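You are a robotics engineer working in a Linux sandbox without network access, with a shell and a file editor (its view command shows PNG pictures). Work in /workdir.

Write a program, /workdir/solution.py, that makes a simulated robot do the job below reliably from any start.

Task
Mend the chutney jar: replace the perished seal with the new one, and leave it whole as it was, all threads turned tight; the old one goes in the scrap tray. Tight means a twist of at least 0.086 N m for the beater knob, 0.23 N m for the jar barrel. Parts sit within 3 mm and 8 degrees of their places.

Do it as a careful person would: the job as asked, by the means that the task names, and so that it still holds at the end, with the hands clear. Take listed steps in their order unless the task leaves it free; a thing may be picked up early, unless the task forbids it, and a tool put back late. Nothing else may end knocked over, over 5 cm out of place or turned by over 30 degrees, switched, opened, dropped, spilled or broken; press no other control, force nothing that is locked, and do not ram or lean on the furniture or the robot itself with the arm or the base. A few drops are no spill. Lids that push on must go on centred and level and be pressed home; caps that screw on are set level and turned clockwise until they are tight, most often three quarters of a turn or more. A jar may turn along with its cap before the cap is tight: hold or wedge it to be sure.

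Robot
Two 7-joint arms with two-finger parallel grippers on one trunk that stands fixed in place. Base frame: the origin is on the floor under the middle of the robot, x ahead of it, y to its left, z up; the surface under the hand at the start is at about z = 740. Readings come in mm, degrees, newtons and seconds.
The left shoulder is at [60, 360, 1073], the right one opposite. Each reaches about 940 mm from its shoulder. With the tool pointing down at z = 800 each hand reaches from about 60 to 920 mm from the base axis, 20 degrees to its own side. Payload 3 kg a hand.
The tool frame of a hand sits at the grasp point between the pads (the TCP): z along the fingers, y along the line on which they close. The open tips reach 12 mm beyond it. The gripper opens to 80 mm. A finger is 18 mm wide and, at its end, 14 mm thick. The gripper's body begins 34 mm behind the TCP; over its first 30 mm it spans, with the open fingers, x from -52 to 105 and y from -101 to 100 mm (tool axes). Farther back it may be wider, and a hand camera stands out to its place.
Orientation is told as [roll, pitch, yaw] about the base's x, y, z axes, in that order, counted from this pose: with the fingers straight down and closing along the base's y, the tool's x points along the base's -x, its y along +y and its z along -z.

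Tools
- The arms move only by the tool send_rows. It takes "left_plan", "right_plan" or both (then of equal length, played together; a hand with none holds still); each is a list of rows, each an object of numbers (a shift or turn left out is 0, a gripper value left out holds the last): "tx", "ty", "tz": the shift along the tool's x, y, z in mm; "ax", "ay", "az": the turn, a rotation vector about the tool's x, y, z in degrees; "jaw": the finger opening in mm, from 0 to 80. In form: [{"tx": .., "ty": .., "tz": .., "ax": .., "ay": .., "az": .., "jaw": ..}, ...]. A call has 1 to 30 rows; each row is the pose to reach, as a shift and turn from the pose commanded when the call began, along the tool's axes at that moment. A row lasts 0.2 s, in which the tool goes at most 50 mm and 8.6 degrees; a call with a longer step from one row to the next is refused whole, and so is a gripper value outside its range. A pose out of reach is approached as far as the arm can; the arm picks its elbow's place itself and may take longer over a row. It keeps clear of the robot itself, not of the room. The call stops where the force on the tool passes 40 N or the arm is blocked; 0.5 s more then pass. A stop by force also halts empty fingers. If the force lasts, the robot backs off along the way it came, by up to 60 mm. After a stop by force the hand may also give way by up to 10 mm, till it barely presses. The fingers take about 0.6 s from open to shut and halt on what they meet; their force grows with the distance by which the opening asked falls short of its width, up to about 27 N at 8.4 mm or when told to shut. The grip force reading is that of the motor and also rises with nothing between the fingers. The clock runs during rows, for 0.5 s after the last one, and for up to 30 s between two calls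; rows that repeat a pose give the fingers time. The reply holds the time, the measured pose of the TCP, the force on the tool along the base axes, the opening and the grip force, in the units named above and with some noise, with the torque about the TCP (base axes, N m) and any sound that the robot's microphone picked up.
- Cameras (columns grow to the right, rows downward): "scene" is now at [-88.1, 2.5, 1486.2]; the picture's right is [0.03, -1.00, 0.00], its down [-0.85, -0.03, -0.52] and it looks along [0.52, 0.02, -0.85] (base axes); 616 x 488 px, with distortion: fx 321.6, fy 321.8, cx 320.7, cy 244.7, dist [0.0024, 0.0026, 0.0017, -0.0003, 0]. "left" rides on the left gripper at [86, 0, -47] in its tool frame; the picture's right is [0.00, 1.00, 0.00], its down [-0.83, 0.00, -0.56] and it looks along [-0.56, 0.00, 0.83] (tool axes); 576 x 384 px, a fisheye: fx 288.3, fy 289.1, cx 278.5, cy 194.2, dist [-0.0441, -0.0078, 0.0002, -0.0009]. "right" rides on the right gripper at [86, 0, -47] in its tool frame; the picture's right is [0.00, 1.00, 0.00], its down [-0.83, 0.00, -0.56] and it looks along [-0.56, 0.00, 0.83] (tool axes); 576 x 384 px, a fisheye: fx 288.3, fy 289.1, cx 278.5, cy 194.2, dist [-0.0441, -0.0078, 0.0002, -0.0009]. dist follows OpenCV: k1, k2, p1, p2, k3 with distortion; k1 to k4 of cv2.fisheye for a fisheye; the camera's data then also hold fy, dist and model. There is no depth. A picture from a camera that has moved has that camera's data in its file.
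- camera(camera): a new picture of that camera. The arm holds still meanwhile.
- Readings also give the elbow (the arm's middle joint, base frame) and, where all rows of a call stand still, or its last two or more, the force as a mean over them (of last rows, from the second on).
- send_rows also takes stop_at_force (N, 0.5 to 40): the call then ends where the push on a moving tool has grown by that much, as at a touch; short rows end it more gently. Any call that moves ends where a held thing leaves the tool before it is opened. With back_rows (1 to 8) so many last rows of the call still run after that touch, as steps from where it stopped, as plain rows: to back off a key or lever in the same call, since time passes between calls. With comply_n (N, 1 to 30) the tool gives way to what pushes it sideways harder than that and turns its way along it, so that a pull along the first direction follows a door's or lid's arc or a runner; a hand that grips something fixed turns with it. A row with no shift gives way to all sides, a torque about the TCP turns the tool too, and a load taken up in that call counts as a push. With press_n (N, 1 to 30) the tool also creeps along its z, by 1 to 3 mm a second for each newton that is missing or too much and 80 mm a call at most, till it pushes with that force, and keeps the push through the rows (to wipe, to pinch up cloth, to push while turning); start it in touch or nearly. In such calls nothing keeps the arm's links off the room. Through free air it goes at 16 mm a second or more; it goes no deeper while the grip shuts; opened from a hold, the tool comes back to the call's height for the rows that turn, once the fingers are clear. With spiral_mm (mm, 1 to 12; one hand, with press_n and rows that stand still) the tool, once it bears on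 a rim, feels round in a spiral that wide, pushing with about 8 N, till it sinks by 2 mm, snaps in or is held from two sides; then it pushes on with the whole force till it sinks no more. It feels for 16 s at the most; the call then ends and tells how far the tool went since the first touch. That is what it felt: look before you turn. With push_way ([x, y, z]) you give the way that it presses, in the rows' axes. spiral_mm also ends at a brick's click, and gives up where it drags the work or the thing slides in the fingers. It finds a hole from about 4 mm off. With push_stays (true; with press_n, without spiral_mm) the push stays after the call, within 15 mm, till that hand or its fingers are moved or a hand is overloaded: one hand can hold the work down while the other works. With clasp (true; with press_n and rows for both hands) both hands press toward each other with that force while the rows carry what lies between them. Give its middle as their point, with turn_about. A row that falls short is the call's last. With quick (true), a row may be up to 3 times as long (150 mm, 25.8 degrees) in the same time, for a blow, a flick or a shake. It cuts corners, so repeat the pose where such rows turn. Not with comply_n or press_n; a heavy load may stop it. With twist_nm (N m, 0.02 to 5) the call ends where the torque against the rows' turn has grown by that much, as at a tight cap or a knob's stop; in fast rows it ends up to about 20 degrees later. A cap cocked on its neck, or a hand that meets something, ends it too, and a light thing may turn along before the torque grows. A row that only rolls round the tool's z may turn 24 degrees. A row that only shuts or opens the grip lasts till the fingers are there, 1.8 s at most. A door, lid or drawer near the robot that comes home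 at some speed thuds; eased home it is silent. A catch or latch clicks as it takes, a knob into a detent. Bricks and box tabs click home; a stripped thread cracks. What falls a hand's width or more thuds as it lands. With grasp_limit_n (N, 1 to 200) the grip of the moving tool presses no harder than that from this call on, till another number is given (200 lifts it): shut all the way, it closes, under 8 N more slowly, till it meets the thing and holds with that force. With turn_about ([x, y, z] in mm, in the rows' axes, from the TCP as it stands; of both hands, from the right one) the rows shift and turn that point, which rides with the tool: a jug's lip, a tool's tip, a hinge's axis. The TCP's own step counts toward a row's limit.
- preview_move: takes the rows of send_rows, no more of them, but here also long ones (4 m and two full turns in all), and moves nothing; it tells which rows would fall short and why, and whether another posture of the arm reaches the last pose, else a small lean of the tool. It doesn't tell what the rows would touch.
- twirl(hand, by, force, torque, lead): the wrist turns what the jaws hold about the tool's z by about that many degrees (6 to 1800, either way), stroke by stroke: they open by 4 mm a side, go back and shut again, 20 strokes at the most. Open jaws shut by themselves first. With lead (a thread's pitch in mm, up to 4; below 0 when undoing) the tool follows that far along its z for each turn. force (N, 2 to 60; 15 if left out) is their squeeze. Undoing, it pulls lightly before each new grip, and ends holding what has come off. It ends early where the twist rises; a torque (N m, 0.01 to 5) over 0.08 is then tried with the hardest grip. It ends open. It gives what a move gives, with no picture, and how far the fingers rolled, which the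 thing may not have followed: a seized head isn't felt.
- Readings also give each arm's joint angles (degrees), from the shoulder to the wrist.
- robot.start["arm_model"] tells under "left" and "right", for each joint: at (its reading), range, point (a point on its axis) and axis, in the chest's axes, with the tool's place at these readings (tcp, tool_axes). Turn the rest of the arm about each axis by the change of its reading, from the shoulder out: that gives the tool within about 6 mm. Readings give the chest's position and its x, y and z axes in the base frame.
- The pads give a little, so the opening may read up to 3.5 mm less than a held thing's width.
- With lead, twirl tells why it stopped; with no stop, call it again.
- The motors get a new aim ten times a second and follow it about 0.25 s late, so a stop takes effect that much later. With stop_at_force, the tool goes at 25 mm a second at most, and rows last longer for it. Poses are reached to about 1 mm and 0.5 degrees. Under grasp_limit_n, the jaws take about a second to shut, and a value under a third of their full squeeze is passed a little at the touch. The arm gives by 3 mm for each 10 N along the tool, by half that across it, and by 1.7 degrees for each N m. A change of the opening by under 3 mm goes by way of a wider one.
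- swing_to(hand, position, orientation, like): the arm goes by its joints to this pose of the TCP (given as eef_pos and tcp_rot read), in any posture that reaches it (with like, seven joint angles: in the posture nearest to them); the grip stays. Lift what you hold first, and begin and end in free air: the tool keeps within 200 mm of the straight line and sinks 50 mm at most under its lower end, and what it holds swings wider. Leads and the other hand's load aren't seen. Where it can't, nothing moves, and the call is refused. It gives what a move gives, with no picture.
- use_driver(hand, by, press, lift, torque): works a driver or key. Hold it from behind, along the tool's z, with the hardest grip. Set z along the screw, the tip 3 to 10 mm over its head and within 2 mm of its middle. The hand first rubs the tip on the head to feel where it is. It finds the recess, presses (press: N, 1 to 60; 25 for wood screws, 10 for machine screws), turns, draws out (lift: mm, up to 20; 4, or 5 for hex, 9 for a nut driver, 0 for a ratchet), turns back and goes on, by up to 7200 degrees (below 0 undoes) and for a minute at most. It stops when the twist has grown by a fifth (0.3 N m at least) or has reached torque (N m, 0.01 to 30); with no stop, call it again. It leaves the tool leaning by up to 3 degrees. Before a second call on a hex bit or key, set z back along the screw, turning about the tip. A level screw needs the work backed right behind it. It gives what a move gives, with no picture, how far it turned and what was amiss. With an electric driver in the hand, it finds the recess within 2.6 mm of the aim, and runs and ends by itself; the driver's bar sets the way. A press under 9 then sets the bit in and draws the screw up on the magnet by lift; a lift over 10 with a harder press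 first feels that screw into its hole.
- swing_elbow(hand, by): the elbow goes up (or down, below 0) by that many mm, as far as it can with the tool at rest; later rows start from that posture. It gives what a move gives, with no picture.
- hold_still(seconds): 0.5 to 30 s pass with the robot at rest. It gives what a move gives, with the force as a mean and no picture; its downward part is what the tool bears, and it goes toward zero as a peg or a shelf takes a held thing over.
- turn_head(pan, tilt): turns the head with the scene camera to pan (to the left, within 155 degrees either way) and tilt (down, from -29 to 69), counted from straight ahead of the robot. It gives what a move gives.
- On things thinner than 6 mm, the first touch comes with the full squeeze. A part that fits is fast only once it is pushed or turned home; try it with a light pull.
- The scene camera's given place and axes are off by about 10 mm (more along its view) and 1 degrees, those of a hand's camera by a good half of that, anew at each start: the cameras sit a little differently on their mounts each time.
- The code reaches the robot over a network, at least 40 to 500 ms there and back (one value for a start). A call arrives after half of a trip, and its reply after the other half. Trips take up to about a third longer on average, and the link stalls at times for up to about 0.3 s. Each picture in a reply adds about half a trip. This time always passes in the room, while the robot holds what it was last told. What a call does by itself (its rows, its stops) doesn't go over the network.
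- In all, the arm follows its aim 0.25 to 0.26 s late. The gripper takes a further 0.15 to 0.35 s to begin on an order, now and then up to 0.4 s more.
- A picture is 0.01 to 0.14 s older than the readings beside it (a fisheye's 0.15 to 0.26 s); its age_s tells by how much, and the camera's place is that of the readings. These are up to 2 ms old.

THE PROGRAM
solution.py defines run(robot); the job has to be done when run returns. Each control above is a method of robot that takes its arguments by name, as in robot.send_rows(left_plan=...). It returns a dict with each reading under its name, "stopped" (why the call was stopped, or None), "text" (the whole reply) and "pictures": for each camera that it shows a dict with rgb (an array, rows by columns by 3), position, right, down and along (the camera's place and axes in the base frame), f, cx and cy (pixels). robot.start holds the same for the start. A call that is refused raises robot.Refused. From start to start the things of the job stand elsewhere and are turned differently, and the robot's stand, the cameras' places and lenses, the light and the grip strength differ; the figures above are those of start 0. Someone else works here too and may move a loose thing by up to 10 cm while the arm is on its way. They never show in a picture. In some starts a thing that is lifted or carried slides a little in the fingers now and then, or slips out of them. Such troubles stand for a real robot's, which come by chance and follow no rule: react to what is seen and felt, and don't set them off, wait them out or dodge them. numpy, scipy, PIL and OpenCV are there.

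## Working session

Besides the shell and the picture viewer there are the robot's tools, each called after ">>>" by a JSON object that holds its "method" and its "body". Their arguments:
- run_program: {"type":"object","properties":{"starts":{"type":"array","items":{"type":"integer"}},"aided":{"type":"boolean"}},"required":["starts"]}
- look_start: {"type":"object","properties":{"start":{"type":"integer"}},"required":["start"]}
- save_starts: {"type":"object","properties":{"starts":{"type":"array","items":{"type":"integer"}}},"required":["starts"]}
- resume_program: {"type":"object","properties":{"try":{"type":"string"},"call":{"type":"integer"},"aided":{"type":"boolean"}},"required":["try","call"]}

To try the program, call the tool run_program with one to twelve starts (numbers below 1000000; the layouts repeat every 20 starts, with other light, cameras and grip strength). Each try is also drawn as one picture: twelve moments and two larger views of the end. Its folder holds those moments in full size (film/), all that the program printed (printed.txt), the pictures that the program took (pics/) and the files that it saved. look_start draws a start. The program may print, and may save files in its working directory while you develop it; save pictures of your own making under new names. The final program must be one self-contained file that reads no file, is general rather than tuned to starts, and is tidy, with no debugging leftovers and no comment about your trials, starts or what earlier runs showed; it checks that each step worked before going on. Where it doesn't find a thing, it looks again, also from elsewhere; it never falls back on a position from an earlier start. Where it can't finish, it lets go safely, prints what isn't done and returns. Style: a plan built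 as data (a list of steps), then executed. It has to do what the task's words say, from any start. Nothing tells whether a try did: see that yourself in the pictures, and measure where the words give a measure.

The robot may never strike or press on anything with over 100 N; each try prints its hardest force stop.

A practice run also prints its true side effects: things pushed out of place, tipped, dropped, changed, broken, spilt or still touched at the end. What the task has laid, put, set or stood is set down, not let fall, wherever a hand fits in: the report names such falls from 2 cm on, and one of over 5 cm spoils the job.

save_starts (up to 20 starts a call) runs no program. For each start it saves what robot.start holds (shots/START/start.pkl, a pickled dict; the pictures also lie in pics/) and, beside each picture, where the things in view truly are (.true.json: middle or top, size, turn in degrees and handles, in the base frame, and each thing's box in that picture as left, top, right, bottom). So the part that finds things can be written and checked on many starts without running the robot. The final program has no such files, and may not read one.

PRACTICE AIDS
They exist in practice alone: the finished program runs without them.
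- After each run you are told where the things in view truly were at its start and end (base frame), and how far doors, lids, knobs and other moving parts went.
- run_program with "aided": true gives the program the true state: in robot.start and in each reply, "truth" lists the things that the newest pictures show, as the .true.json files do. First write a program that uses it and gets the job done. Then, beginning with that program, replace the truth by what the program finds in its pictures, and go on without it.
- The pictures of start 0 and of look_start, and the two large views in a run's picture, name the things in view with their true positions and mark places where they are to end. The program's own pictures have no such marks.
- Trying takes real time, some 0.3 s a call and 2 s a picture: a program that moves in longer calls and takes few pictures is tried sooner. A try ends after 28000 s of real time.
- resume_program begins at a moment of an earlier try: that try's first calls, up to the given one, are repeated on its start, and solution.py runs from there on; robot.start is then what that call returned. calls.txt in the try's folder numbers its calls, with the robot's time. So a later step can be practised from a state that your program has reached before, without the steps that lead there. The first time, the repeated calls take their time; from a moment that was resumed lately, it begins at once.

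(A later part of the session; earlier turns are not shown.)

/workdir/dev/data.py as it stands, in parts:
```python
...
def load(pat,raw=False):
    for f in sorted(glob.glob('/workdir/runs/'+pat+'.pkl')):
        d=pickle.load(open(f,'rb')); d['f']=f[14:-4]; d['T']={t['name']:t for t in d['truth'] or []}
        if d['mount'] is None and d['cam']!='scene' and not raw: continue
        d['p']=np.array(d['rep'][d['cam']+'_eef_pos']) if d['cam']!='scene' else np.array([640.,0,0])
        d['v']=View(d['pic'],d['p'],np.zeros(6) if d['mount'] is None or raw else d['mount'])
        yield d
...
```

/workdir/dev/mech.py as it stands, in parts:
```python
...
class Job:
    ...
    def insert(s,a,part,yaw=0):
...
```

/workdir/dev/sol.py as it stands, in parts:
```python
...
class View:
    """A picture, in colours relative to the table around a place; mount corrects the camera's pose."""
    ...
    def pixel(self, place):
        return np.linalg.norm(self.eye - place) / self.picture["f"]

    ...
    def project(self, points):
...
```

```bash
cd /workdir && cat lg; cat dev/log.py; for s in 102 108 121 135 120 107 110; do echo == $s; grep -n -E ">>>" runs/031_start$s/log.txt | cut -c1-150 | grep -E ">>>   " | head -8; done
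```

```text
#!/bin/bash
# lg run start range
sed -n $3p /workdir/runs/$1_start$2/log.txt | grep -v TRUTH | sed 's/ t [0-9.]* p / /; s/ e \[[-0-9,]*\]//; s/ j \[[-0-9,]*\]//; s/ Tz -\?0.0[0-9]*//' | cut -c1-${4:-140}
import pickle,time,sys,re,inspect
import numpy as np
class Log:
    """robot wrapper: writes every call to log.txt, pickles the pictures"""
    def __init__(s,robot,keep=True):
        s.r=robot; s.start=robot.start; s.Refused=robot.Refused; s.truth={}; s.n=0; s.tag=''; s.note(s.start); s.mounts={}; s.last=None; s.f=open('log.txt','w',buffering=1); s.keep=keep; s.job=None
    def say(s,*a): print(*a,file=s.f)
    def note(s,rep):
        for x in rep.get('truth') or []: s.truth[x['name']]=x
    def __getattr__(s,name):
        def call(**k):
            try: rep=getattr(s.r,name)(**k)
            except s.Refused as e: s.say('REFUSED',name,e); raise
            s.n+=1; s.note(rep); s.rep=rep
            if name=='camera':
                m=s.mounts.get(k['camera'])
                if s.job is not None and k['camera']!='scene': m=getattr(s.job,k['camera']).mount
                if s.keep: pickle.dump(dict(pic=rep['pictures'][k['camera']],truth=rep.get('truth'),all=dict(s.truth),rep=s.last,cam=k['camera'],mount=m),open(f'{s.n:03d}_{s.tag.replace(" ","_")}.pkl','wb'))
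                s.say(s.n,'camera',k['camera'],s.tag); return rep
            if 't' in rep:
                s.last={a:b for a,b in rep.items() if a not in('pictures',)}
                h=k.get('hand') or ('left' if 'left_plan' in k else 'right'); g=lambda a:rep.get(h+'_'+a)
                o={a[:5]:b for a,b in k.items() if 'plan' not in a and a not in('hand','like','orientation','position','quick')}
                st=rep.get('stopped') and re.sub(r'stopped in |\(\w+ hand\): |the force on the tool changed.*|; the commanded.*','',rep['stopped'])
                line=' '.join(map(str,[s.n,name[:5].replace('send_',''),h[0],o or '','t',rep['t'],'p',g('eef_pos'),'r',g('tcp_rot'),'F',g('ft_force'),'Tz',g('wrist_torque')[2],'w',g('gripper_width'),g('gripper_force'),'e',[round(x) for x in g('elbow')],*(['heard='+str(rep['heard'])] if rep.get('heard') else []),*(['STOP',st] if st else []),'j',[round(x) for x in g('joint angles')],*re.findall(r'the (\w+ \w+ leant.*)',rep['text']),*(['REACH'] if 'out of reach' in rep['text'] else [])]))
                s.say(line.replace(', ',',').replace("'",''))
            return rep
        return call
    def tr(s,*names): s.say('      TRUTH',*[f"{n[-12:]}{t['centre']}y{t['yaw']}t{t['tilt']}".replace('.0','').replace(', ',',') for n,t in s.truth.items() if 'centre' in t and (not names or any(x in n for x in names))])
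== 102
276:>>>   the perished seal slipped out of the right hand
452:>>>   the thrust washer slipped out of the right hand
521:>>>   the thrust washer is nowhere to be seen
589:>>>   the thrust washer is nowhere to be seen
658:>>>   the thrust washer is nowhere to be seen
724:>>>   the thrust washer is nowhere to be seen
795:>>>   the thrust washer is nowhere to be seen
866:>>>   the thrust washer is nowhere to be seen
== 108
264:>>>   the nylon washer slipped out of the right hand
308:>>>   the nylon washer is nowhere to be seen
353:>>>   the nylon washer is nowhere to be seen
398:>>>   the nylon washer is nowhere to be seen
443:>>>   the nylon washer is nowhere to be seen
488:>>>   the nylon washer is nowhere to be seen
533:>>>   the nylon washer is nowhere to be seen
== 121
257:>>>   the nylon washer slipped out of the right hand
== 135
195:>>>   the knob slipped out of the right hand
== 120
397:>>>   the beater slipped out of the right hand
458:>>>   the fingers missed the beater
489:>>>   the fingers missed the beater
517:>>>   the fingers missed the beater
535:>>>   the fingers missed the beater
== 107
452:>>>   the fingers missed the beater
461:>>>   the fingers missed the beater
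== 110
566:>>>   the right hand did not get through: stopped in row 4 (right hand): the force on the tool changed by as much as was asked; the commanded pose
```

```bash
cd /workdir && echo 102; ./lg 031 102 266,277; ./lg 031 102 440,462; echo 108; ./lg 031 108 254,275; echo 121; ./lg 031 121 249,258; echo 135; ./lg 031 135 187,196; echo 120;  ./lg 031 120 389,398; cat dev/slips.py
```

```text
102
   FOUND jar [761.18 -71.65 778.4 ]
226  r  [760.8,-71.6,858.7] r [0.2,0.2,0.1] F [0.0,-0.3,0.1] w 33.8 0.2
227  r {stop_: 5} [761.1,-73.0,804.9] r [0.2,0.2,0.1] F [-0.3,-0.2,0.0] w 33.8 0.2
228  r {stop_: 5} [761.1,-71.9,800.5] r [0.2,0.2,0.1] F [-0.3,0.1,-0.4] w 33.8 0.1
229  r  [762.2,-71.9,801.5] r [0.2,0.2,0.1] F [-0.1,0.0,0.3] w 33.8 0.1
230  r  [761.1,-71.4,802.2] r [-0.3,-0.3,0.1] F [0.5,-0.6,-0.5] w 33.8 0.1
231  r  [761.1,-71.3,802.2] r [-0.3,-0.3,0.1] F [-0.4,-0.3,0.7] w 19.3 27.0
232  r {stop_: 8} [760.8,-71.4,844.9] r [-0.3,-0.3,0.1] F [0.9,-0.1,-0.7] w 19.3 26.8
233  r  [760.4,-71.3,850.2] r [-0.3,-0.3,0.1] F [-0.4,-0.1,-0.2] w 19.3 27.1
234  r  [725.2,-290.4,849.6] r [-0.2,-0.1,-0.2] F [-0.5,0.5,-0.1] w 0.0 21.6 heard=thud STOP row 9 the held thing left the tool
>>>   the perished seal slipped out of the right hand
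   search 8 [ 580.27 -164.24  740.  ] 0.84
   FOUND thrust washer [ 580.27 -164.24  740.  ]
354  r  [578.8,-164.0,802.6] r [0.1,0.0,0.0] F [0.2,-0.1,-0.4] w 37.9 0.2
355  r {stop_: 5} [579.3,-163.9,758.0] r [0.1,0.0,0.0] F [0.3,0.5,-0.2] w 37.9 0.1
356  r {stop_: 5} [579.3,-164.9,753.9] r [0.1,0.0,0.0] F [-0.2,0.0,0.6] w 37.9 0.0
357  r  [580.4,-163.7,753.7] r [0.1,0.0,0.0] F [-0.7,-0.3,-0.2] w 37.9 0.0
358  r  [580.4,-163.7,753.7] r [0.1,0.0,0.0] F [-0.3,0.1,-0.2] w 37.9 0.1
359  r  [580.0,-165.1,753.0] r [-0.4,0.0,0.0] F [0.3,0.2,-0.1] w 37.9 0.0
360  r  [580.0,-165.1,752.9] r [-0.4,0.0,0.0] F [0.3,0.5,-0.8] w 22.8 26.8
361  r {stop_: 8} [581.1,-164.7,765.6] r [-0.4,0.0,0.0] F [-0.3,-0.7,-0.5] w 22.2 26.7
362  r  [580.1,-164.6,848.8] r [-0.4,0.0,-0.1] F [0.8,-0.7,0.9] w 22.2 27.3
363  r  [759.0,-72.5,848.2] r [-0.4,0.4,0.0] F [-0.3,-1.1,0.3] w 0.2 21.5 STOP row 9 the held thing left the tool
>>>   the thrust washer slipped out of the right hand
364  r  [759.0,-72.7,848.2] r [-0.4,0.4,0.0] F [-0.7,-0.3,-0.2] w 44.3 0.0
365  l  [379.9,559.9,1080.0] r [0.1,-0.1,-0.1] F [0.9,0.7,0.4] w 43.5 0.1
366  r  [759.0,-72.7,848.2] r [-0.4,0.4,0.0] F [-0.1,0.6,-0.3] w 38.1 0.1
367  r {stop_: 5} [760.9,-71.9,833.3] r [-0.4,0.4,0.0] F [0.1,-0.3,-0.7] w 38.1 0.1
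368  r {stop_: 5} [760.7,-72.2,830.2] r [0.1,-0.1,0.0] F [0.2,-0.2,0.1] w 38.1 0.0
369  r  [760.8,-72.3,829.4] r [0.1,-0.1,0.0] F [-0.9,0.0,0.2] w 38.1 0.1
370  r  [761.7,-71.1,829.2] r [0.1,-0.1,0.0] F [0.1,0.4,-0.1] w 38.1 0.0
371  r  [760.6,-70.0,829.3] r [0.1,-0.1,0.0] F [-0.7,0.5,-0.2] w 38.1 0.1
372  r  [760.8,-70.4,829.5] r [-0.3,0.2,0.0] F [0.7,0.1,0.8] w 4.9 26.8
108
218  r {stop_: 5} [550.5,75.3,815.4] r [-0.1,0.2,-0.2] F [0.2,-0.2,-0.1] w 41.7 0.1
219  r {stop_: 5} [551.0,75.2,810.6] r [-0.1,0.1,-0.3] F [-1.2,0.3,-0.4] w 41.7 0.0
220  r  [549.9,74.0,810.7] r [-0.1,0.1,0.3] F [-0.2,-0.2,-0.1] w 41.7 0.0
221  r  [549.8,73.9,810.6] r [0.4,0.2,-0.3] F [0.2,-0.2,0.0] w 41.7 0.0
222  r  [550.3,75.2,810.6] r [-0.1,-0.4,0.2] F [-0.2,0.1,-0.5] w 41.7 0.1
223  r  [550.3,74.9,810.7] r [-0.2,-0.4,0.2] F [1.0,-1.1,-0.1] w 26.6 41.7
224  r {stop_: 8} [549.8,75.7,844.8] r [-0.1,-0.4,0.3] F [0.0,0.0,-0.3] w 26.6 42.0
   SPOT nylon washer [ 532. -208.  740.]
225  r  [549.7,75.7,850.0] r [-0.1,-0.4,0.2] F [-0.4,0.4,-0.4] w 26.6 42.2
226  r  [534.2,-206.5,850.2] r [0.0,-0.4,0.3] F [0.0,-0.6,-0.5] w 0.0 30.2 heard=thud
>>>   the nylon washer slipped out of the right hand
227  r  [534.3,-206.5,850.2] r [-0.1,-0.4,0.3] F [-0.4,0.3,0.2] w 44.3 0.0
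228  l  [380.0,560.1,1080.4] r [0.1,-0.1,0.1] F [-1.0,-0.1,0.0] w 79.9 0.0
229  r  [536.2,-206.4,802.2] r [-0.1,-0.4,0.3] F [-0.5,0.5,0.3] w 44.3 0.1
230 camera right nylon
   search 8 [ 543.71 -212.39  740.  ] 0.12
   search 110 [ 603.06 -305.44  740.  ] 0.38
   search 60 [ 597.37 -301.63  744.  ] 0.39
231  r  [534.3,-205.4,891.2] r [-0.1,-0.4,0.3] F [-0.1,-0.9,-0.2] w 44.3 0.1
232  r  [534.9,-204.5,892.2] r [-0.1,-0.4,0.3] F [0.7,-0.1,1.1] w 79.8 0.0
233 camera right nylon
121
213  r  [598.5,134.8,810.2] r [0.0,-0.1,0.0] F [-0.1,-0.1,-0.5] w 41.7 0.1
214  r  [598.5,136.0,811.5] r [0.0,-0.1,0.0] F [-0.4,-0.1,-0.3] w 41.7 0.1
215  r  [598.5,135.8,811.4] r [0.0,-0.1,0.0] F [-0.1,-0.5,-0.6] w 26.0 40.8
216  r {stop_: 8} [598.5,135.9,844.4] r [0.0,-0.1,0.0] F [0.5,-0.1,-0.1] w 26.0 40.6
   SPOT nylon washer [428. 136. 740.]
217  r  [598.5,135.7,849.1] r [0.0,-0.1,0.0] F [0.0,-0.3,0.3] w 26.0 41.0
218  r  [428.3,135.2,850.2] r [0.0,-0.1,0.0] F [0.2,-0.3,0.1] w 26.0 41.0
219  r {stop_: 5} [428.5,136.3,809.7] r [-0.1,0.2,0.0] F [0.6,-0.1,0.0] w 0.0 31.9 STOP row 10 the held thing left the tool
>>>   the nylon washer slipped out of the right hand
135
166  r  [470.7,-5.8,850.3] r [0.0,0.0,-136.6] F [-0.6,-0.1,0.0] w 21.8 26.0
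167  r  [470.8,-5.9,850.2] r [0.0,0.0,-136.6] F [-0.8,-0.2,0.0] w 21.8 26.0
168  r {stop_: 8} [470.8,-5.9,853.8] r [0.1,0.0,-136.6] F [-0.1,-0.2,0.2] w 21.8 26.0
   SPOT knob [ 452. -180.  740.]
169  r  [470.9,-5.6,854.6] r [0.1,0.0,-136.6] F [-0.3,-0.4,0.1] w 21.8 26.5
170  r  [471.0,-6.7,855.3] r [0.0,0.1,0.2] F [0.5,-0.1,0.6] w 21.8 25.7
171  r  [451.4,-179.1,856.3] r [0.0,0.1,0.1] F [-0.9,1.1,-0.5] w 21.8 26.1
172  r {stop_: 5} [451.7,-180.2,819.2] r [0.0,0.1,0.1] F [-0.3,-0.6,-0.9] w 0.0 20.1 STOP row 9 the held thing left the tool
>>>   the knob slipped out of the right hand
120
320  r  [463.8,-63.5,849.6] r [0.0,0.1,-23.8] F [-0.1,-0.6,-0.3] w 21.1 41.8
321  r  [464.3,-63.8,854.2] r [0.1,0.1,-24.3] F [0.4,0.6,0.3] w 21.1 41.9
322 camera right jar_held
   search 8 [464.03 -63.7  778.4 ] 0.69
   FOUND jar [464.03 -63.7  778.4 ]
323  r {stop_: 4} [464.3,-63.8,854.2] r [0.1,0.1,-24.2] F [-1.0,0.3,-0.3] w 21.1 41.6
324  r {stop_: 3} [463.9,-63.4,843.4] r [0.1,0.1,-24.2] F [-1.1,-0.4,-0.2] w 21.1 41.7
325  r {stop_: 2.5} [464.9,-61.6,842.3] r [0.3,0.1,-24.2] F [1.0,2.1,2.6] w 6.8 41.5 STOP row 6 
>>>   the beater slipped out of the right hand
# harness only: lets go of the carried part at random moments
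import numpy as np
def install(robot, brief, P=0.35, seed=0, only=None, most=99):
    rng=np.random.default_rng(int(abs(robot.start['right_eef_pos'][0])*10+abs(robot.start['left_ft_force'][0])*1e5)+seed)
    orig=robot.__getattr__('send_rows'); st=dict(part=None,rows=0,when=None,n=0,again=None)
    def send_rows(**k):
        hand='left' if 'left_plan' in k else 'right'; arm=getattr(robot.job,hand); rows=k[hand+'_plan']
        if not any(a.holds for a in robot.job.arms): st['part']=None
        if arm.holds is None: return orig(**k)
        if st['part'] is not arm.holds:
            ok=rng.random()<P and (only is None or arm.holds.name in only) and st['n']<most and st['again'] is not arm.holds
            st.update(part=arm.holds,rows=0,when=rng.integers(2,38) if ok else None,again=None)
        if st['when'] is not None and st['rows']+len(rows)>st['when']:
            i=st['when']-st['rows']; name=arm.holds.name; w=arm.width+4.5
            rows=[dict(r) for r in (rows+[rows[-1]]*3)[:min(30,i+4)]]
            for r in rows[i:]: r['jaw']=min(80,w)
            k=dict(k); k[hand+'_plan']=rows
            orig(**k); orig(**{hand+'_plan':[{}]*2}); rep=dict(orig(**{hand+'_plan':[{'jaw':0}]}))
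            st.update(when=None,n=st['n']+1,again=arm.holds)
            robot.tag='slip'; robot.camera(camera=hand)
            t=[t for n,t in robot.truth.items() if name.split()[-1]==n.split()[-1] and name.split()[0] in n]
            robot.say('   INJECT',name,'from',np.round(rep[hand+'_eef_pos']),'jar',np.round(robot.job.jar),'->',[(x['centre'],x['tilt']) for x in t])
            rep['stopped']=f'stopped in row {len(rows)}: the held thing left the tool'
            return rep
        st['rows']+=len(rows)
        return orig(**k)
    robot.send_rows=send_rows
```

```bash
cd /workdir && grep -n "= Part(" dev/sol_v3.py dev/sol_v4.py | cut -c1-110; for r in $(ls runs | cut -d_ -f1 | sort -u); do n=$(ls -d runs/${r}_* | wc -l); echo -n "$r n=$n: "; for d in runs/${r}_*; do f=$d/log.txt; [ -f $f ] || f=$d/printed.txt; inj=$(grep -c INJECT $f); s=$(grep -h "slipped out" $f | sed 's/.*the \(.*\) slipped.*/\1/' | cut -c1-6 | tr '\n' ','); [ -n "$s" ] && [ $inj = 0 ] && echo -n "${d##*start}[$s] "; done; echo; done; for r in 017 018 019 020 021 022 023 024; do echo $r $(ls -d runs/${r}_* | sed 's/.*start//'); done
```

```text
dev/sol_v3.py:60:LID = Part("lid", 859, 860.5, 866, 39, 35, 33, 20.8, LID_SHAPE)
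dev/sol_v3.py:61:BARREL = Part("barrel", 778, 784, 788, 88, 34, 72, 67.2, BARREL_SHAPE, None, Thread(4, 3, 0.1
dev/sol_v3.py:62:KNOB = Part("knob", 817, 822.8, 827, 18, 11, 19, 21.8, KNOB_SHAPE, GREY, Thread(1, 10, 0.09, 
dev/sol_v3.py:63:BEATER = Part("beater", 809, 809, 827, 12, 20, 13, 21.3, BEATER_SHAPE, GREY)
dev/sol_v3.py:64:BRASS = Part("thrust washer", 803, 803, 827, 6, 12, 13, 22.3, BRASS_SHAPE, (0.31, 0.93))
dev/sol_v3.py:65:NYLON = Part("nylon washer", 797, 797, 827, 6, 14, 13, 26.5, NYLON_SHAPE, GREY)
dev/sol_v3.py:66:OLD = Part("perished seal", 788, 788, 827, 9, 10, 13, 18.7, OLD_SHAPE, GREY)
dev/sol_v3.py:67:NEW = Part("new seal", 788, 788, 827, 9, 10, 13, 18.7, NEW_SHAPE, (0.81, 0.62))
dev/sol_v4.py:62:LID = Part("lid", 859, 860.5, 866, 39, 35, 33, 20.8, LID_SHAPE)
dev/sol_v4.py:63:BARREL = Part("barrel", 778, 784, 788, 88, 34, 72, 67.2, BARREL_SHAPE, None, Thread(4, 3, 0.1
dev/sol_v4.py:64:KNOB = Part("knob", 817, 822.8, 827, 18, 11, 19, 21.8, KNOB_SHAPE, GREY, Thread(1, 10, 0.09, 
dev/sol_v4.py:65:BEATER = Part("beater", 809, 809, 827, 12, 20, 13, 21.3, BEATER_SHAPE, GREY)
dev/sol_v4.py:66:BRASS = Part("thrust washer", 803, 803, 827, 6, 12, 13, 22.3, BRASS_SHAPE, (0.31, 0.93))
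dev/sol_v4.py:67:NYLON = Part("nylon washer", 797, 797, 827, 6, 14, 13, 26.5, NYLON_SHAPE, GREY)
dev/sol_v4.py:68:OLD = Part("perished seal", 788, 788, 827, 9, 10, 13, 18.7, OLD_SHAPE, GREY)
dev/sol_v4.py:69:NEW = Part("new seal", 788, 788, 827, 9, 10, 13, 18.7, NEW_SHAPE, (0.81, 0.62))
002 n=1: 
003 n=1: 
004 n=1: 
005 n=1: 
006 n=1: 
007 n=1: 
008 n=1: 
009 n=1: 
010 n=1: 
011 n=1: 
012 n=4: 
013 n=6: 
014 n=1: 
015 n=2: 
016 n=2: 
017 n=4: 
018 n=12: 
019 n=12: 
020 n=8: 
021 n=1: 
022 n=1: 
023 n=1: 
024 n=8: 21[beater,] 32[perish,] 42[beater,] 
025 n=12: 
026 n=12: 
027 n=1: 
028 n=1: 
029 n=12: 0[barrel,knob,] 13[perish,] 3[barrel,knob,] 6[barrel,knob,] 9[barrel,knob,] 
030 n=8: 
031 n=10: 102[perish,thrust,] 108[nylon ,] 120[beater,] 121[nylon ,] 135[knob,] 
017 13 2 5 9
018 0 1 12 13 15 17 19 3 4 6 7 8
019 22 25 26 27 28 29 30 31 34 36 37 38
020 100 101 103 104 112 113 115 119
021 113
022 113
023 113
024 21 24 32 33 42 47 50 57
```

```bash
cd /workdir && ls runs/031_start108 | head -80 | tr '\n' ' '; ls runs/031_start108/pics | tail -50 | tr '\n' ' '; cat tmp/v1.py; grep TRUTH runs/031_start108/log.txt | tail -1; grep TRUTH runs/031_start102/log.txt | tail -1
```

```text
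003_.pkl 005_.pkl 007_.pkl 009_.pkl 011_.pkl 013_.pkl 017_.pkl 019_.pkl 021_.pkl 023_.pkl 025_.pkl 030_jar.pkl 058_jar.pkl 097_jar.pkl 183_jar.pkl 201_jar.pkl 216_jar.pkl 230_nylon.pkl 233_nylon.pkl 236_nylon.pkl 239_nylon.pkl 242_nylon.pkl 245_nylon.pkl 248_nylon.pkl 251_nylon.pkl 256_nylon.pkl 259_nylon.pkl 262_nylon.pkl 265_nylon.pkl 268_nylon.pkl 271_nylon.pkl 274_nylon.pkl 277_nylon.pkl 282_nylon.pkl 285_nylon.pkl 288_nylon.pkl 291_nylon.pkl 294_nylon.pkl 297_nylon.pkl 300_nylon.pkl 303_nylon.pkl 308_nylon.pkl 311_nylon.pkl 314_nylon.pkl 317_nylon.pkl 320_nylon.pkl 323_nylon.pkl 326_nylon.pkl 329_nylon.pkl 334_nylon.pkl 337_nylon.pkl 340_nylon.pkl 343_nylon.pkl 346_nylon.pkl 349_nylon.pkl 352_nylon.pkl 355_nylon.pkl 360_nylon.pkl 363_nylon.pkl 366_nylon.pkl 369_nylon.pkl 372_nylon.pkl 375_nylon.pkl 378_nylon.pkl 381_nylon.pkl calls.txt film film.png log.txt pics printed.txt solution.py 344_right.json 344_right.png 349_right.json 349_right.png 352_right.json 352_right.png 355_right.json 355_right.png 358_right.json 358_right.png 362_right.json 362_right.png 365_right.json 365_right.png 368_right.json 368_right.png 371_right.json 371_right.png 376_right.json 376_right.png 379_right.json 379_right.png 383_right.json 383_right.png 386_right.json 386_right.png 389_right.json 389_right.png 392_right.json 392_right.png 395_right.json 395_right.png 398_right.json 398_right.png 403_right.json 403_right.png 407_right.json 407_right.png 410_right.json 410_right.png 413_right.json 413_right.png 416_right.json 416_right.png 419_right.json 419_right.png 422_right.json 422_right.png 425_right.json 425_right.png import sys,pickle,glob,cv2,numpy as np
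out,cols,scale=sys.argv[1],int(sys.argv[2]),float(sys.argv[3])
crop=None; fs=[]
for a in sys.argv[4:]:
    if a.startswith('crop='): crop=list(map(int,a[5:].split(',')))
    else: fs+=sorted(glob.glob('/workdir/runs/'+a+'.pkl'))
ims=[]
for f in fs:
    im=pickle.load(open(f,'rb'))['pic']['rgb'][...,::-1]
    if crop: im=im[crop[1]:crop[3],crop[0]:crop[2]]
    im=cv2.resize(np.ascontiguousarray(im),None,fx=scale,fy=scale,interpolation=cv2.INTER_AREA if scale<1 else cv2.INTER_CUBIC)
    cv2.putText(im,f[18:-4].replace('start',''),(2,12),0,0.42,(0,255,255),1); ims.append(im)
h=max(i.shape[0] for i in ims); w=max(i.shape[1] for i in ims)
M=np.zeros((h*((len(ims)+cols-1)//cols),w*cols,3),np.uint8)
for k,i in enumerate(ims): M[k//cols*h:k//cols*h+i.shape[0],k%cols*w:k%cols*w+i.shape[1]]=i
cv2.imwrite(out,M); print(M.shape,len(ims))
      TRUTH jar holder[550,73,754]y-109t0 jar foot[545,76,790]y-109t0 new seal[570,257,760]y-104t0 jar barrel[729,-192,784]y62t0 tney jar lid[490,-120,759]y133t0  jar leaflet[779,261,873]y-81t0 spares board[570,257,751]y-104t0 scrap tray[608,-317,751]y-72t0 nylon washer[534,-141,753]y-43t90 hrust washer[405,109,743]y-108t0 wire beater[428,-40,746]y-135t0 beater knob[441,212,749]y18t0 erished seal[550,75,792]y-107t0
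      TRUTH jar holder[762,-70,754]y-35t0 jar foot[759,-75,790]y-35t0 new seal[761,-71,792]y-90t0 jar barrel[587,-365,784]y160t0 tney jar lid[633,15,759]y-151t0 spares board[726,235,751]y-87t0 scrap tray[719,-287,751]y-85t0  jar leaflet[989,145,873]y-90t0 wire beater[608,-89,746]y-45t0 beater knob[657,-153,749]y109t0 nylon washer[762,-71,800]y-13t0 hrust washer[801,119,751]y-141t90 erished seal[717,-287,748]y-57t0
```

```bash
cd /workdir && for r in 012 013 015 016 017 018 019 020 024 029 030 031; do echo -n "$r: "; for d in runs/${r}_*; do n=$(cat $d/log.txt $d/calls.txt 2>/dev/null| grep -c "left the tool"); m=$(cat $d/log.txt 2>/dev/null | grep -c "heard=thud"); echo -n "${d##*start}:$n/$m "; done; echo; done; head -5 runs/020_start100/calls.txt; cat runs/020_start113/printed.txt | head -30; diff <(sed -n '/^class Arm/,/^# ---.*the job/p' dev/sol_v3.py) <(sed -n '/^class Arm/,/^# ---.*the job/p' dev/sol.py)
```

```text
012: 0:0/0 1:0/0 13:0/0 2:0/0 
013: 0:0/0 1:0/0 13:0/0 2:0/0 5:0/0 7:0/0 
015: 10:0/0 9:0/0 
016: 10:0/0 9:0/0 
017: 13:0/1 2:0/0 5:0/0 9:0/0 
018: 0:0/0 1:0/0 12:0/0 13:0/0 15:0/0 17:0/0 19:0/0 3:0/0 4:0/0 6:0/0 7:0/0 8:0/0 
019: 22:0/0 25:0/0 26:0/0 27:0/0 28:0/0 29:0/0 30:0/0 31:0/0 34:0/0 36:0/0 37:0/0 38:0/0 
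020: 100:0/0 101:0/0 103:0/0 104:0/0 112:0/0 113:0/0 115:0/0 119:0/0 
024: 21:1/0 24:0/0 32:0/0 33:0/0 42:1/1 47:0/0 50:0/0 57:0/0 
029: 0:0/0 1:0/0 10:0/0 11:0/0 12:0/0 13:0/0 14:0/0 2:0/0 3:0/0 6:0/0 7:0/0 9:0/0 
030: 15:0/0 16:0/0 17:0/0 18:0/0 19:0/0 4:0/0 5:0/0 8:0/0 
031: 102:2/1 107:0/0 108:0/1 110:0/0 117:0/0 120:0/0 121:1/0 124:0/0 133:0/0 135:1/0 
1 2.0 s swing_to
2 3.7 s swing_to
3 3.8 s camera
4 8.4 s send_rows
5 8.5 s camera
survey
calibrate
pull off the lid
unscrew the barrel
  the right hand did not get through: stopped in row 12 (right hand): the arm was blocked; the commanded pose is now the measured one
unscrew the knob
lift off the beater
lift off the thrust washer
lift off the nylon washer
scrap the perished seal
slide on the new seal
slide on the nylon washer
slide on the thrust washer
slide on the beater
screw on the knob
screw on the barrel
press on the lid
clear off
The jar is mended.
```

```bash
cd /workdir && python3 tmp/v1.py tmp/a.png 3 0.85 031_start108/230* 031_start108/233* 031_start108/236* 031_start108/242* 031_start108/245* 031_start108/248*; ls runs/031_start102/*thrust*.pkl | head -14
```

```text
(652, 1470, 3) 6
runs/031_start102/353_thrust.pkl
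runs/031_start102/383_thrust.pkl
runs/031_start102/386_thrust.pkl
runs/031_start102/389_thrust.pkl
runs/031_start102/392_thrust.pkl
runs/031_start102/395_thrust.pkl
runs/031_start102/398_thrust.pkl
runs/031_start102/401_thrust.pkl
runs/031_start102/404_thrust.pkl
runs/031_start102/423_thrust.pkl
runs/031_start102/426_thrust.pkl
runs/031_start102/429_thrust.pkl
runs/031_start102/432_thrust.pkl
runs/031_start102/435_thrust.pkl
```

View /workdir/tmp/a.png

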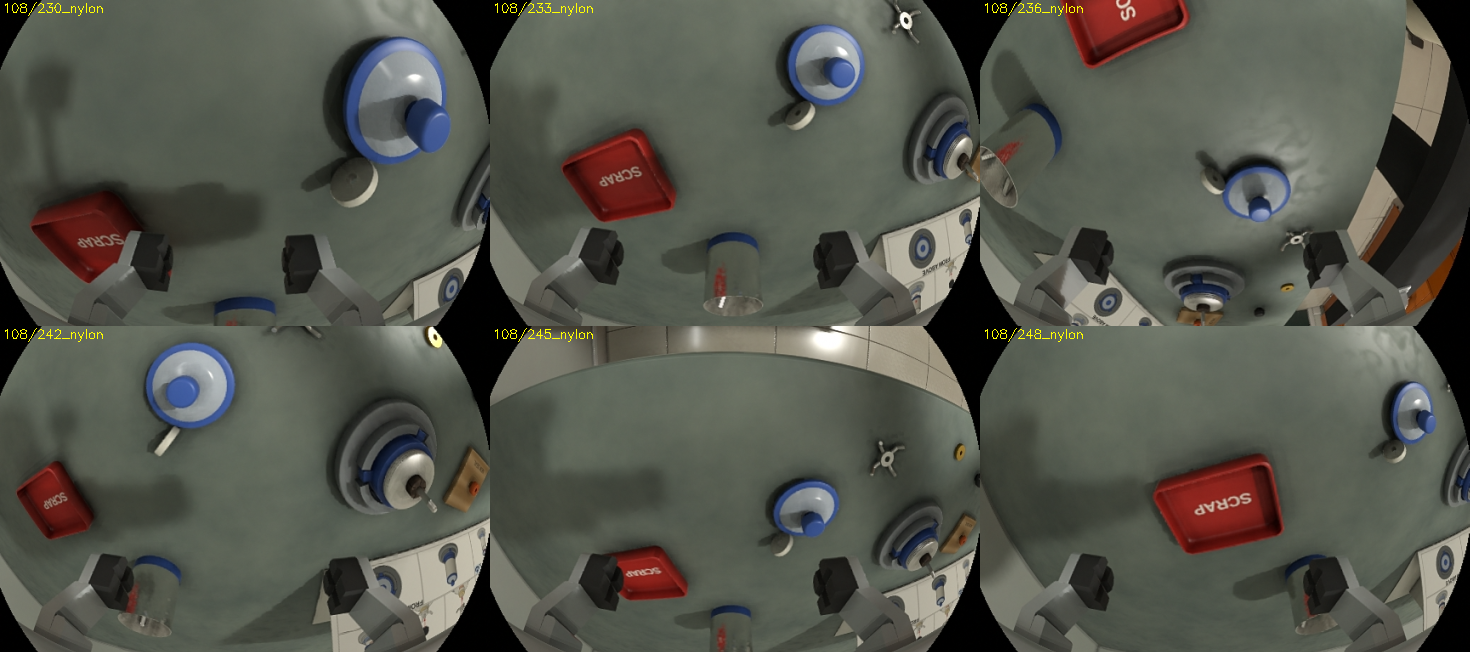

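```bash
cd /workdir && cat tmp/inj.py | head -20; grep -h INJECT -H runs/025_*/log.txt runs/026_*/log.txt runs/027_*/log.txt runs/028_*/log.txt | awk '{print}' | grep -vE ", 0\.0\)\]|, 0\)\]" | sed 's/runs.//; s/.log.txt: *INJECT//' | cut -c1-150
```

```text
import re,glob,sys,numpy as np
for d in sorted(sum((glob.glob('/workdir/runs/'+p+'_*') for p in sys.argv[1:]),[])):
    for l in open(d+'/log.txt'):
        if 'INJECT' in l:
            m=re.match(r'\s*INJECT (.*) from \[(.*?)\] jar \[(.*?)\] -> (.*)',l)
            f=np.array(m[2].split(),float); j=np.array(m[3].split(),float); t=eval(m[4])
            s=''
            if t: c=np.array(t[0][0]); s=f'moved {np.linalg.norm(c[:2]-f[:2]):4.0f} z {c[2]:.0f} tilt {t[0][1]} fromjar {np.linalg.norm(c[:2]-j):.0f}'
            print(d[23:].ljust(3),m[1][:8].ljust(8),f'z {f[2]:.0f} r {np.linalg.norm(f[:2]-j):3.0f} ->',s)
025_start0 barrel from [478. -83. 920.] jar [463. -64.] -> [([565.0, -190.0, 774.0], 90)]
025_start1 new seal from [598. 132. 843.] jar [600. 133.] -> [([598.0, 132.0, 827.0], 37)]
025_start10 new seal from [716. 114. 860.] jar [610.   9.] -> [([740.0, 109.0, 744.0], 180)]
025_start11 perished seal from [ 658. -212.  861.] jar [661. -20.] -> [([656.0, -208.0, 744.0], 180)]
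025_start11 nylon washer from [663. -18. 858.] jar [662. -20.] -> [([1057.0, -299.0, 753.0], 90)]
025_start2 lid from [676. -44. 922.] jar [762. -70.] -> [([759.0, -70.0, 884.0], 16)]
025_start5 lid from [539.  75. 922.] jar [642. -43.] -> [([570.0, 90.0, 760.0], 132)]
025_start6 knob from [644. -48. 866.] jar [644. -48.] -> [([-221.0, -372.0, 11.0], 86)]
025_start7 nylon washer from [689. 210. 861.] jar [700. 122.] -> [([697.0, 188.0, 752.0], 53)]
025_start9 knob from [637. -54. 865.] jar [608.  30.] -> [([762.0, -297.0, 751.0], 86)]
026_start14 beater from [458. -32. 849.] jar [566. -37.] -> [([478.0, -5.0, 745.0], 180)]
026_start15 knob from [466. -73. 856.] jar [472.  -3.] -> [([471.0, -182.0, 751.0], 90)]
026_start15 knob from [470. -28. 854.] jar [472.  -4.] -> [([484.0, -106.0, 749.0], 180)]
026_start16 perished seal from [ 569. -273.  852.] jar [599.  -2.] -> [([589.0, -196.0, 744.0], 180)]
026_start18 knob from [600. -32. 855.] jar [599. -33.] -> [([738.0, -200.0, 751.0], 86)]
026_start18 knob from [603. -32. 844.] jar [602. -32.] -> [([372.0, 72.0, 9.0], 180)]
026_start19 lid from [498. -53. 913.] jar [547.  -3.] -> [([461.0, -107.0, 760.0], 132)]
026_start8 knob from [551.  75. 854.] jar [551.  74.] -> [([735.0, -15.0, 751.0], 86)]grep: runs/027_*/log.txt: No such file or directory
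grep: runs/028_*/log.txt: No such file or directory
```

```bash
cd /workdir && ./lg 031 120 398,412; grep -n -E ">>>|FOUND beater|TRUTH" runs/031_start120/log.txt | sed -n '/397:/,$p' | head -22 | sed 's/TRUTH.*\(wire beater[^ ]*\).*/\1/' | cut -c1-120; echo; ./lg 031 107 442,470; ./lg 031 110 560,570
```

```text
326  r  [465.1,-61.1,842.6] r [0.4,0.1,-24.2] F [0.1,0.1,0.5] w 44.2 0.1
327  l  [379.9,560.2,1080.0] r [0.0,0.2,0.2] F [0.2,-0.7,-0.1] w 79.8 0.1
328  r  [465.1,-61.1,842.6] r [0.4,0.1,-24.2] F [0.4,-0.4,-0.8] w 53.9 0.1
329  r {stop_: 5} [464.0,-64.0,832.5] r [0.4,0.1,-24.2] F [-0.3,0.5,-0.5] w 53.9 0.1
330  r {stop_: 5} [464.1,-63.8,829.0] r [0.4,0.1,-24.2] F [-0.1,0.2,-1.1] w 53.9 0.0
331  r  [464.1,-63.8,829.0] r [-0.1,-0.1,-24.2] F [-0.2,-0.4,0.1] w 53.9 0.0
332  r  [463.2,-64.0,830.1] r [-0.1,-0.2,-23.7] F [0.7,0.5,-0.7] w 53.9 0.1
333  r  [463.9,-62.8,830.0] r [-0.1,-0.1,-23.7] F [0.2,-0.4,0.3] w 53.9 0.0
334  r  [464.0,-62.7,830.0] r [-0.1,-0.2,-24.1] F [0.1,0.5,0.0] w 4.3 42.0
335  r  [464.0,-62.8,830.0] r [-0.1,-0.2,-24.1] F [-0.2,-0.4,-0.1] w 54.3 0.1
336  r  [464.3,-62.9,855.5] r [-0.1,-0.2,-24.1] F [0.7,-0.4,-0.4] w 54.3 0.2
337  r {stop_: 5} [464.1,-63.3,826.5] r [-0.1,-0.2,-24.1] F [0.2,0.1,0.7] w 54.3 0.0
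338  r {stop_: 5} [464.2,-63.3,823.3] r [-0.1,-0.2,-24.1] F [0.2,0.8,-0.5] w 54.3 0.2
339  r  [464.2,-63.3,823.3] r [-0.1,-0.2,-24.1] F [-0.3,0.7,0.4] w 4.9 41.7
397:>>>   the beater slipped out of the right hand
398:      wire beater[466,-59,823]y-32t83
453:   FOUND beater [523.78  69.63 740.  ]
458:>>>   the fingers missed the beater
459:      wire beater[519,68,751]y-25t158
479:   FOUND beater [512.23  72.34 740.  ]
489:>>>   the fingers missed the beater
490:      wire beater[521,71,761]y0t97
508:   FOUND beater [522.06  81.86 740.  ]
517:>>>   the fingers missed the beater
518:      wire beater[523,82,750]y84t27
527:   FOUND beater [521.15  80.83 740.  ]
535:>>>   the fingers missed the beater
536:      wire beater[522,81,749]y84t25
545:   FOUND beater [519.93  79.87 740.  ]
568:   FOUND beater [ 457.13 -257.8   740.  ]
591:>>> screw on the knob
592:      wire beater[463,-63,815]y21t0
687:>>> screw on the barrel
688:      wire beater[465,-62,815]y11t0
744:>>> press on the lid
745:      wire beater[465,-62,815]y10t0

373  l  [702.0,124.6,855.9] r [-0.1,0.0,0.3] F [-0.3,0.6,0.1] w 38.1 0.1
>>> slide on the beater
374  l  [558.1,162.7,854.6] r [-0.1,-0.2,0.3] F [0.3,0.5,-0.2] w 38.1 0.1
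375  l  [557.2,162.3,807.5] r [0.1,0.1,0.2] F [0.9,0.6,0.7] w 38.1 0.0
376 camera left beater
   search 8 [559.07 164.04 740.  ] 0.84
   FOUND beater [559.07 164.04 740.  ]
377  l  [557.3,162.4,807.6] r [0.0,0.1,0.2] F [-0.6,0.2,0.2] w 53.9 0.0
378  l {stop_: 5} [559.0,162.1,763.2] r [-0.1,0.1,0.2] F [-0.1,0.7,1.5] w 53.9 0.0 STOP row 10 
>>>   the fingers missed the beater
379  l  [559.0,162.1,763.2] r [0.0,0.1,0.2] F [-0.1,0.0,1.7] w 53.9 0.2
380  r  [419.9,-330.1,1080.2] r [-0.2,0.1,0.0] F [0.0,0.5,-0.5] w 44.6 0.1
381  l  [559.0,161.8,807.4] r [0.1,0.1,0.2] F [1.0,-0.6,0.4] w 54.0 0.2
382 camera left beater
   search 8 [559.17 163.95 740.  ] 0.83
   FOUND beater [559.17 163.95 740.  ]
383  l {stop_: 5} [556.9,163.2,763.8] r [0.0,0.1,0.2] F [-0.9,0.1,1.9] w 53.8 0.0 STOP row 10 
>>>   the fingers missed the beater
384  l  [556.8,163.2,763.8] r [0.0,0.1,0.2] F [1.1,0.3,1.3] w 53.8 0.7
385  r  [419.9,-330.1,1080.2] r [-0.2,0.1,0.0] F [-0.3,0.5,1.3] w 44.6 0.0
386  l  [559.0,162.9,856.8] r [0.0,0.1,0.2] F [-1.1,0.0,-0.8] w 53.8 0.0
387  l  [558.4,164.1,855.9] r [-0.3,0.3,-60.5] F [-0.2,1.1,-0.6] w 53.8 0.0
388  l  [558.9,163.4,805.5] r [-0.3,0.3,-59.9] F [0.1,-0.1,0.3] w 53.8 0.1
389 camera left beater
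   search 8 [559.35 163.9  740.  ] 0.8
   FOUND beater [559.35 163.9  740.  ]
468  r  [610.7,5.9,970.0] r [0.1,-0.2,0.1] F [0.8,-0.3,-1.3] w 67.3 36.3
469 camera right jar_held
   search 8 [611.44   6.9  778.4 ] 0.64
   FOUND jar [611.44   6.9  778.4 ]
470  r {stop_: 4} [612.7,6.9,870.8] r [0.1,-0.2,0.1] F [0.2,-0.5,-0.5] w 67.3 37.9
471  r {stop_: 3} [612.7,6.8,868.0] r [0.4,-0.2,0.1] F [0.0,1.5,0.3] w 67.3 37.0 STOP row 4 
>>>   the right hand did not get through: stopped in row 4 (right hand): the force on the tool changed by as much as was asked; the commande
472  r  [612.3,6.4,871.7] r [0.5,-0.1,0.1] F [-0.1,1.2,-4.1] w 67.2 37.0
473  r  [612.2,6.4,872.0] r [0.5,-0.1,0.0] F [-0.5,0.0,-3.5] w 67.2 37.0
474  r  [612.0,6.6,868.4] r [0.4,-0.1,0.0] F [-1.2,-0.4,-2.0] w 67.2 36.6
```

```bash
cd /workdir && python3 tmp/v1.py tmp/a.png 3 0.85 031_start107/376* 031_start102/386* 031_start102/395* 031_start120/36[0-9]_* 031_start120/37[0-9]_*; grep TRUTH runs/031_start107/log.txt | sed -n 14p
```

```text
(652, 1470, 3) 6
      TRUTH jar holder[701,121,754]y-123t0 jar foot[698,125,790]y-123t0 new seal[702,123,792]y-87t0 jar barrel[525,440,784]y-144t0 tney jar lid[523,104,759]y-9t0 scrap tray[677,-134,751]y-71t0 spares board[716,378,751]y-82t0  jar leaflet[934,361,873]y-82t0 wire beater[559,164,746]y-135t0 beater knob[628,232,749]y132t0 nylon washer[702,123,800]y-126t0 hrust washer[702,122,806]y-126t0 erished seal[677,-135,748]y-125t0
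```

View /workdir/tmp/a.png

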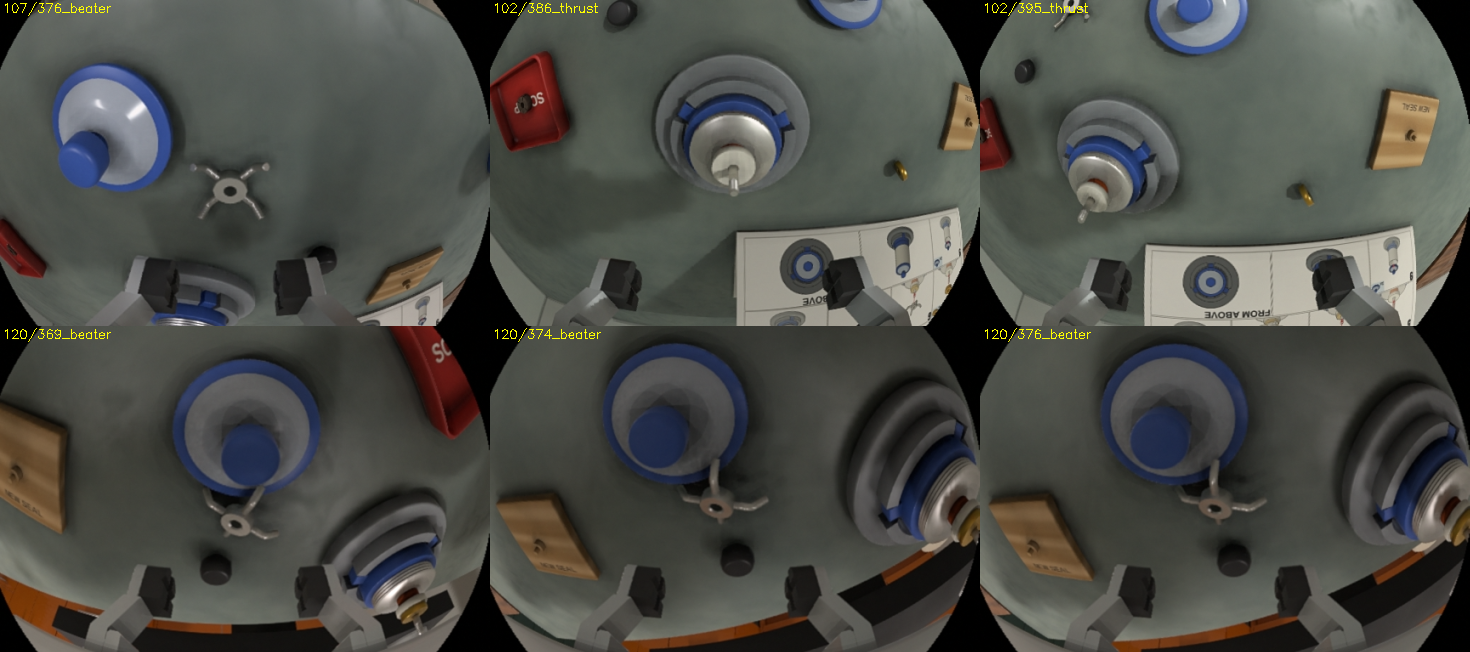

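```bash
cd /workdir && python3 - <<'E'
import pickle,glob,numpy as np,cv2,sys
sys.path.insert(0,'dev'); import sol
f=sorted(glob.glob('runs/031_start108/233*.pkl'))[0]
d=pickle.load(open(f,'rb'))
for t in d['truth']:
    if 'nylon' in t['name'] or 'lid' in t['name']: print(t)
print({n:t.get('size') for n,t in d['all'].items()})
# collect toppled views
rows=[]
for f in sorted(glob.glob('runs/02[56]_*/*.pkl')+glob.glob('runs/031_start1[02][208]/*.pkl')):
    d=pickle.load(open(f,'rb'))
    if d['cam']=='scene' or d['mount'] is None: continue
    for t in d['truth'] or []:
        if t.get('tilt',0)>10 and 'centre' in t and 'leaflet' not in t['name'] and t['centre'][2]>700:
            p=d['pic']; v=np.array(t['centre'])-p['position']; dist=np.linalg.norm(v); ang=np.degrees(np.arccos(v@p['along']/dist))
            rows.append((f,t['name'],tuple(t['centre']),t['tilt'],t['yaw'],dist,ang))
pickle.dump(rows,open('tmp/toppled.pkl','wb'))
import collections
g=collections.defaultdict(list)
for r in rows: g[(r[0].split('/')[1],r[1],r[3])].append(r)
for k,v in g.items():
    good=[r for r in v if r[6]<45]
    print(k,len(v),len(good),round(min([r[5] for r in good],default=0)))
E
```

```text
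{'name': 'nylon washer', 'centre': [534.0, -141.0, 753.0], 'size': [27.0, 28.0, 6.0], 'yaw': -43.0, 'tilt': 90, 'foot_top_z': [736.0, 771.0]}
{'name': 'chutney jar lid', 'centre': [490.0, -120.0, 759.0], 'size': [70.0, 70.0, 39.0], 'yaw': 133.0, 'tilt': 0, 'foot_top_z': [740.0, 779.0]}
{'jar holder': [128.0, 128.0, 28.0], 'jar foot': [84.0, 80.0, 73.0], 'new seal': [19.0, 20.0, 9.0], 'jar barrel': [68.0, 69.0, 88.0], 'chutney jar lid': [70.0, 70.0, 39.0], 'scrap': [104.0, 84.0], 'chutney jar leaflet': [420.0, 193.0, 265.0], 'spares board': [90.0, 90.0, 22.0], 'scrap tray': [110.0, 90.0, 22.0], 'nylon washer': [27.0, 28.0, 6.0], 'thrust washer': [23.0, 24.0, 6.0], 'wire beater': [52.0, 52.0, 12.0], 'beater knob': [23.0, 23.0, 18.0], 'perished seal': [19.0, 20.0, 9.0]}
('025_start0', 'jar barrel', 90) 103 77 247
('025_start1', 'new seal', 37) 1 1 106
('025_start1', 'new seal', 90) 35 35 177
('025_start10', 'new seal', 180) 24 15 102
('025_start11', 'perished seal', 180) 65 13 102
('025_start11', 'nylon washer', 90) 49 24 501
('025_start2', 'chutney jar lid', 16) 3 3 178
('025_start2', 'chutney jar lid', 14) 5 2 58
('025_start5', 'chutney jar lid', 132) 145 144 145
('025_start7', 'nylon washer', 53) 6 6 147
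('025_start7', 'nylon washer', 52) 4 4 171
('025_start9', 'beater knob', 86) 41 6 334
('026_start13', 'jar barrel', 90) 48 42 158
('026_start14', 'wire beater', 180) 16 11 102
('026_start15', 'beater knob', 90) 10 6 138
('026_start15', 'beater knob', 86) 6 6 101
('026_start15', 'beater knob', 87) 1 1 102
('026_start15', 'beater knob', 180) 7 7 140
('026_start15', 'beater knob', 179) 1 1 105
('026_start16', 'perished seal', 180) 29 13 102
('026_start18', 'beater knob', 86) 17 10 137
('026_start18', 'beater knob', 90) 31 27 102
('026_start18', 'beater knob', 91) 1 1 102
('026_start18', 'beater knob', 87) 1 1 102
('026_start19', 'chutney jar lid', 132) 53 43 147
('026_start8', 'beater knob', 86) 45 28 100
('026_start8', 'beater knob', 87) 1 1 100
('031_start102', 'thrust washer', 90) 48 35 258
('031_start108', 'nylon washer', 90) 48 42 143
('031_start120', 'wire beater', 158) 9 9 128
('031_start120', 'wire beater', 18) 3 3 134
('031_start120', 'wire beater', 17) 1 1 136<stdin>:15: RuntimeWarning: invalid value encountered in arccos
```

```bash
cd /workdir && cat > tmp/crops.py <<'E'
import pickle,numpy as np,cv2,sys,collections
sys.path.insert(0,'dev'); import sol
rows=pickle.load(open('tmp/toppled.pkl','rb'))
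g=collections.defaultdict(list)
for r in rows:
    if r[6]<45 and r[5]<300: g[(r[0].split('/')[1],r[1],r[3])].append(r)
ims=[]
for k,v in g.items():
    v=sorted(v,key=lambda r:r[5])
    for r in [v[0],v[len(v)//3]][:1+(len(v)>5)]:
        d=pickle.load(open(r[0],'rb')); V=sol.View(d['pic'],r[2],d['mount']); c=np.array(r[2]); u=V.project(c)
        R=(65 if 'barrel' in r[1] else 50 if 'lid' in r[1] else 36 if 'wire' in r[1] else 22)/V.pixel(c)
        M=np.array([[80/R,0,80-u[0]*80/R],[0,80/R,80-u[1]*80/R]])
        im=cv2.warpAffine(np.ascontiguousarray(d['pic']['rgb'][...,::-1]),M,(160,160),flags=cv2.INTER_CUBIC)
        cv2.putText(im,f'{k[0][2:3]}_{k[0][9:]} t{r[3]} d{r[5]:.0f}',(2,12),0,0.42,(0,255,255),1); ims.append(im)
cols=9
M=np.zeros((160*((len(ims)+cols-1)//cols),160*cols,3),np.uint8)
for k,i in enumerate(ims): M[k//cols*160:k//cols*160+160,k%cols*160:k%cols*160+160]=i
cv2.imwrite('tmp/a.png',M)
E
python3 tmp/crops.py
```

```text
(no output)
```

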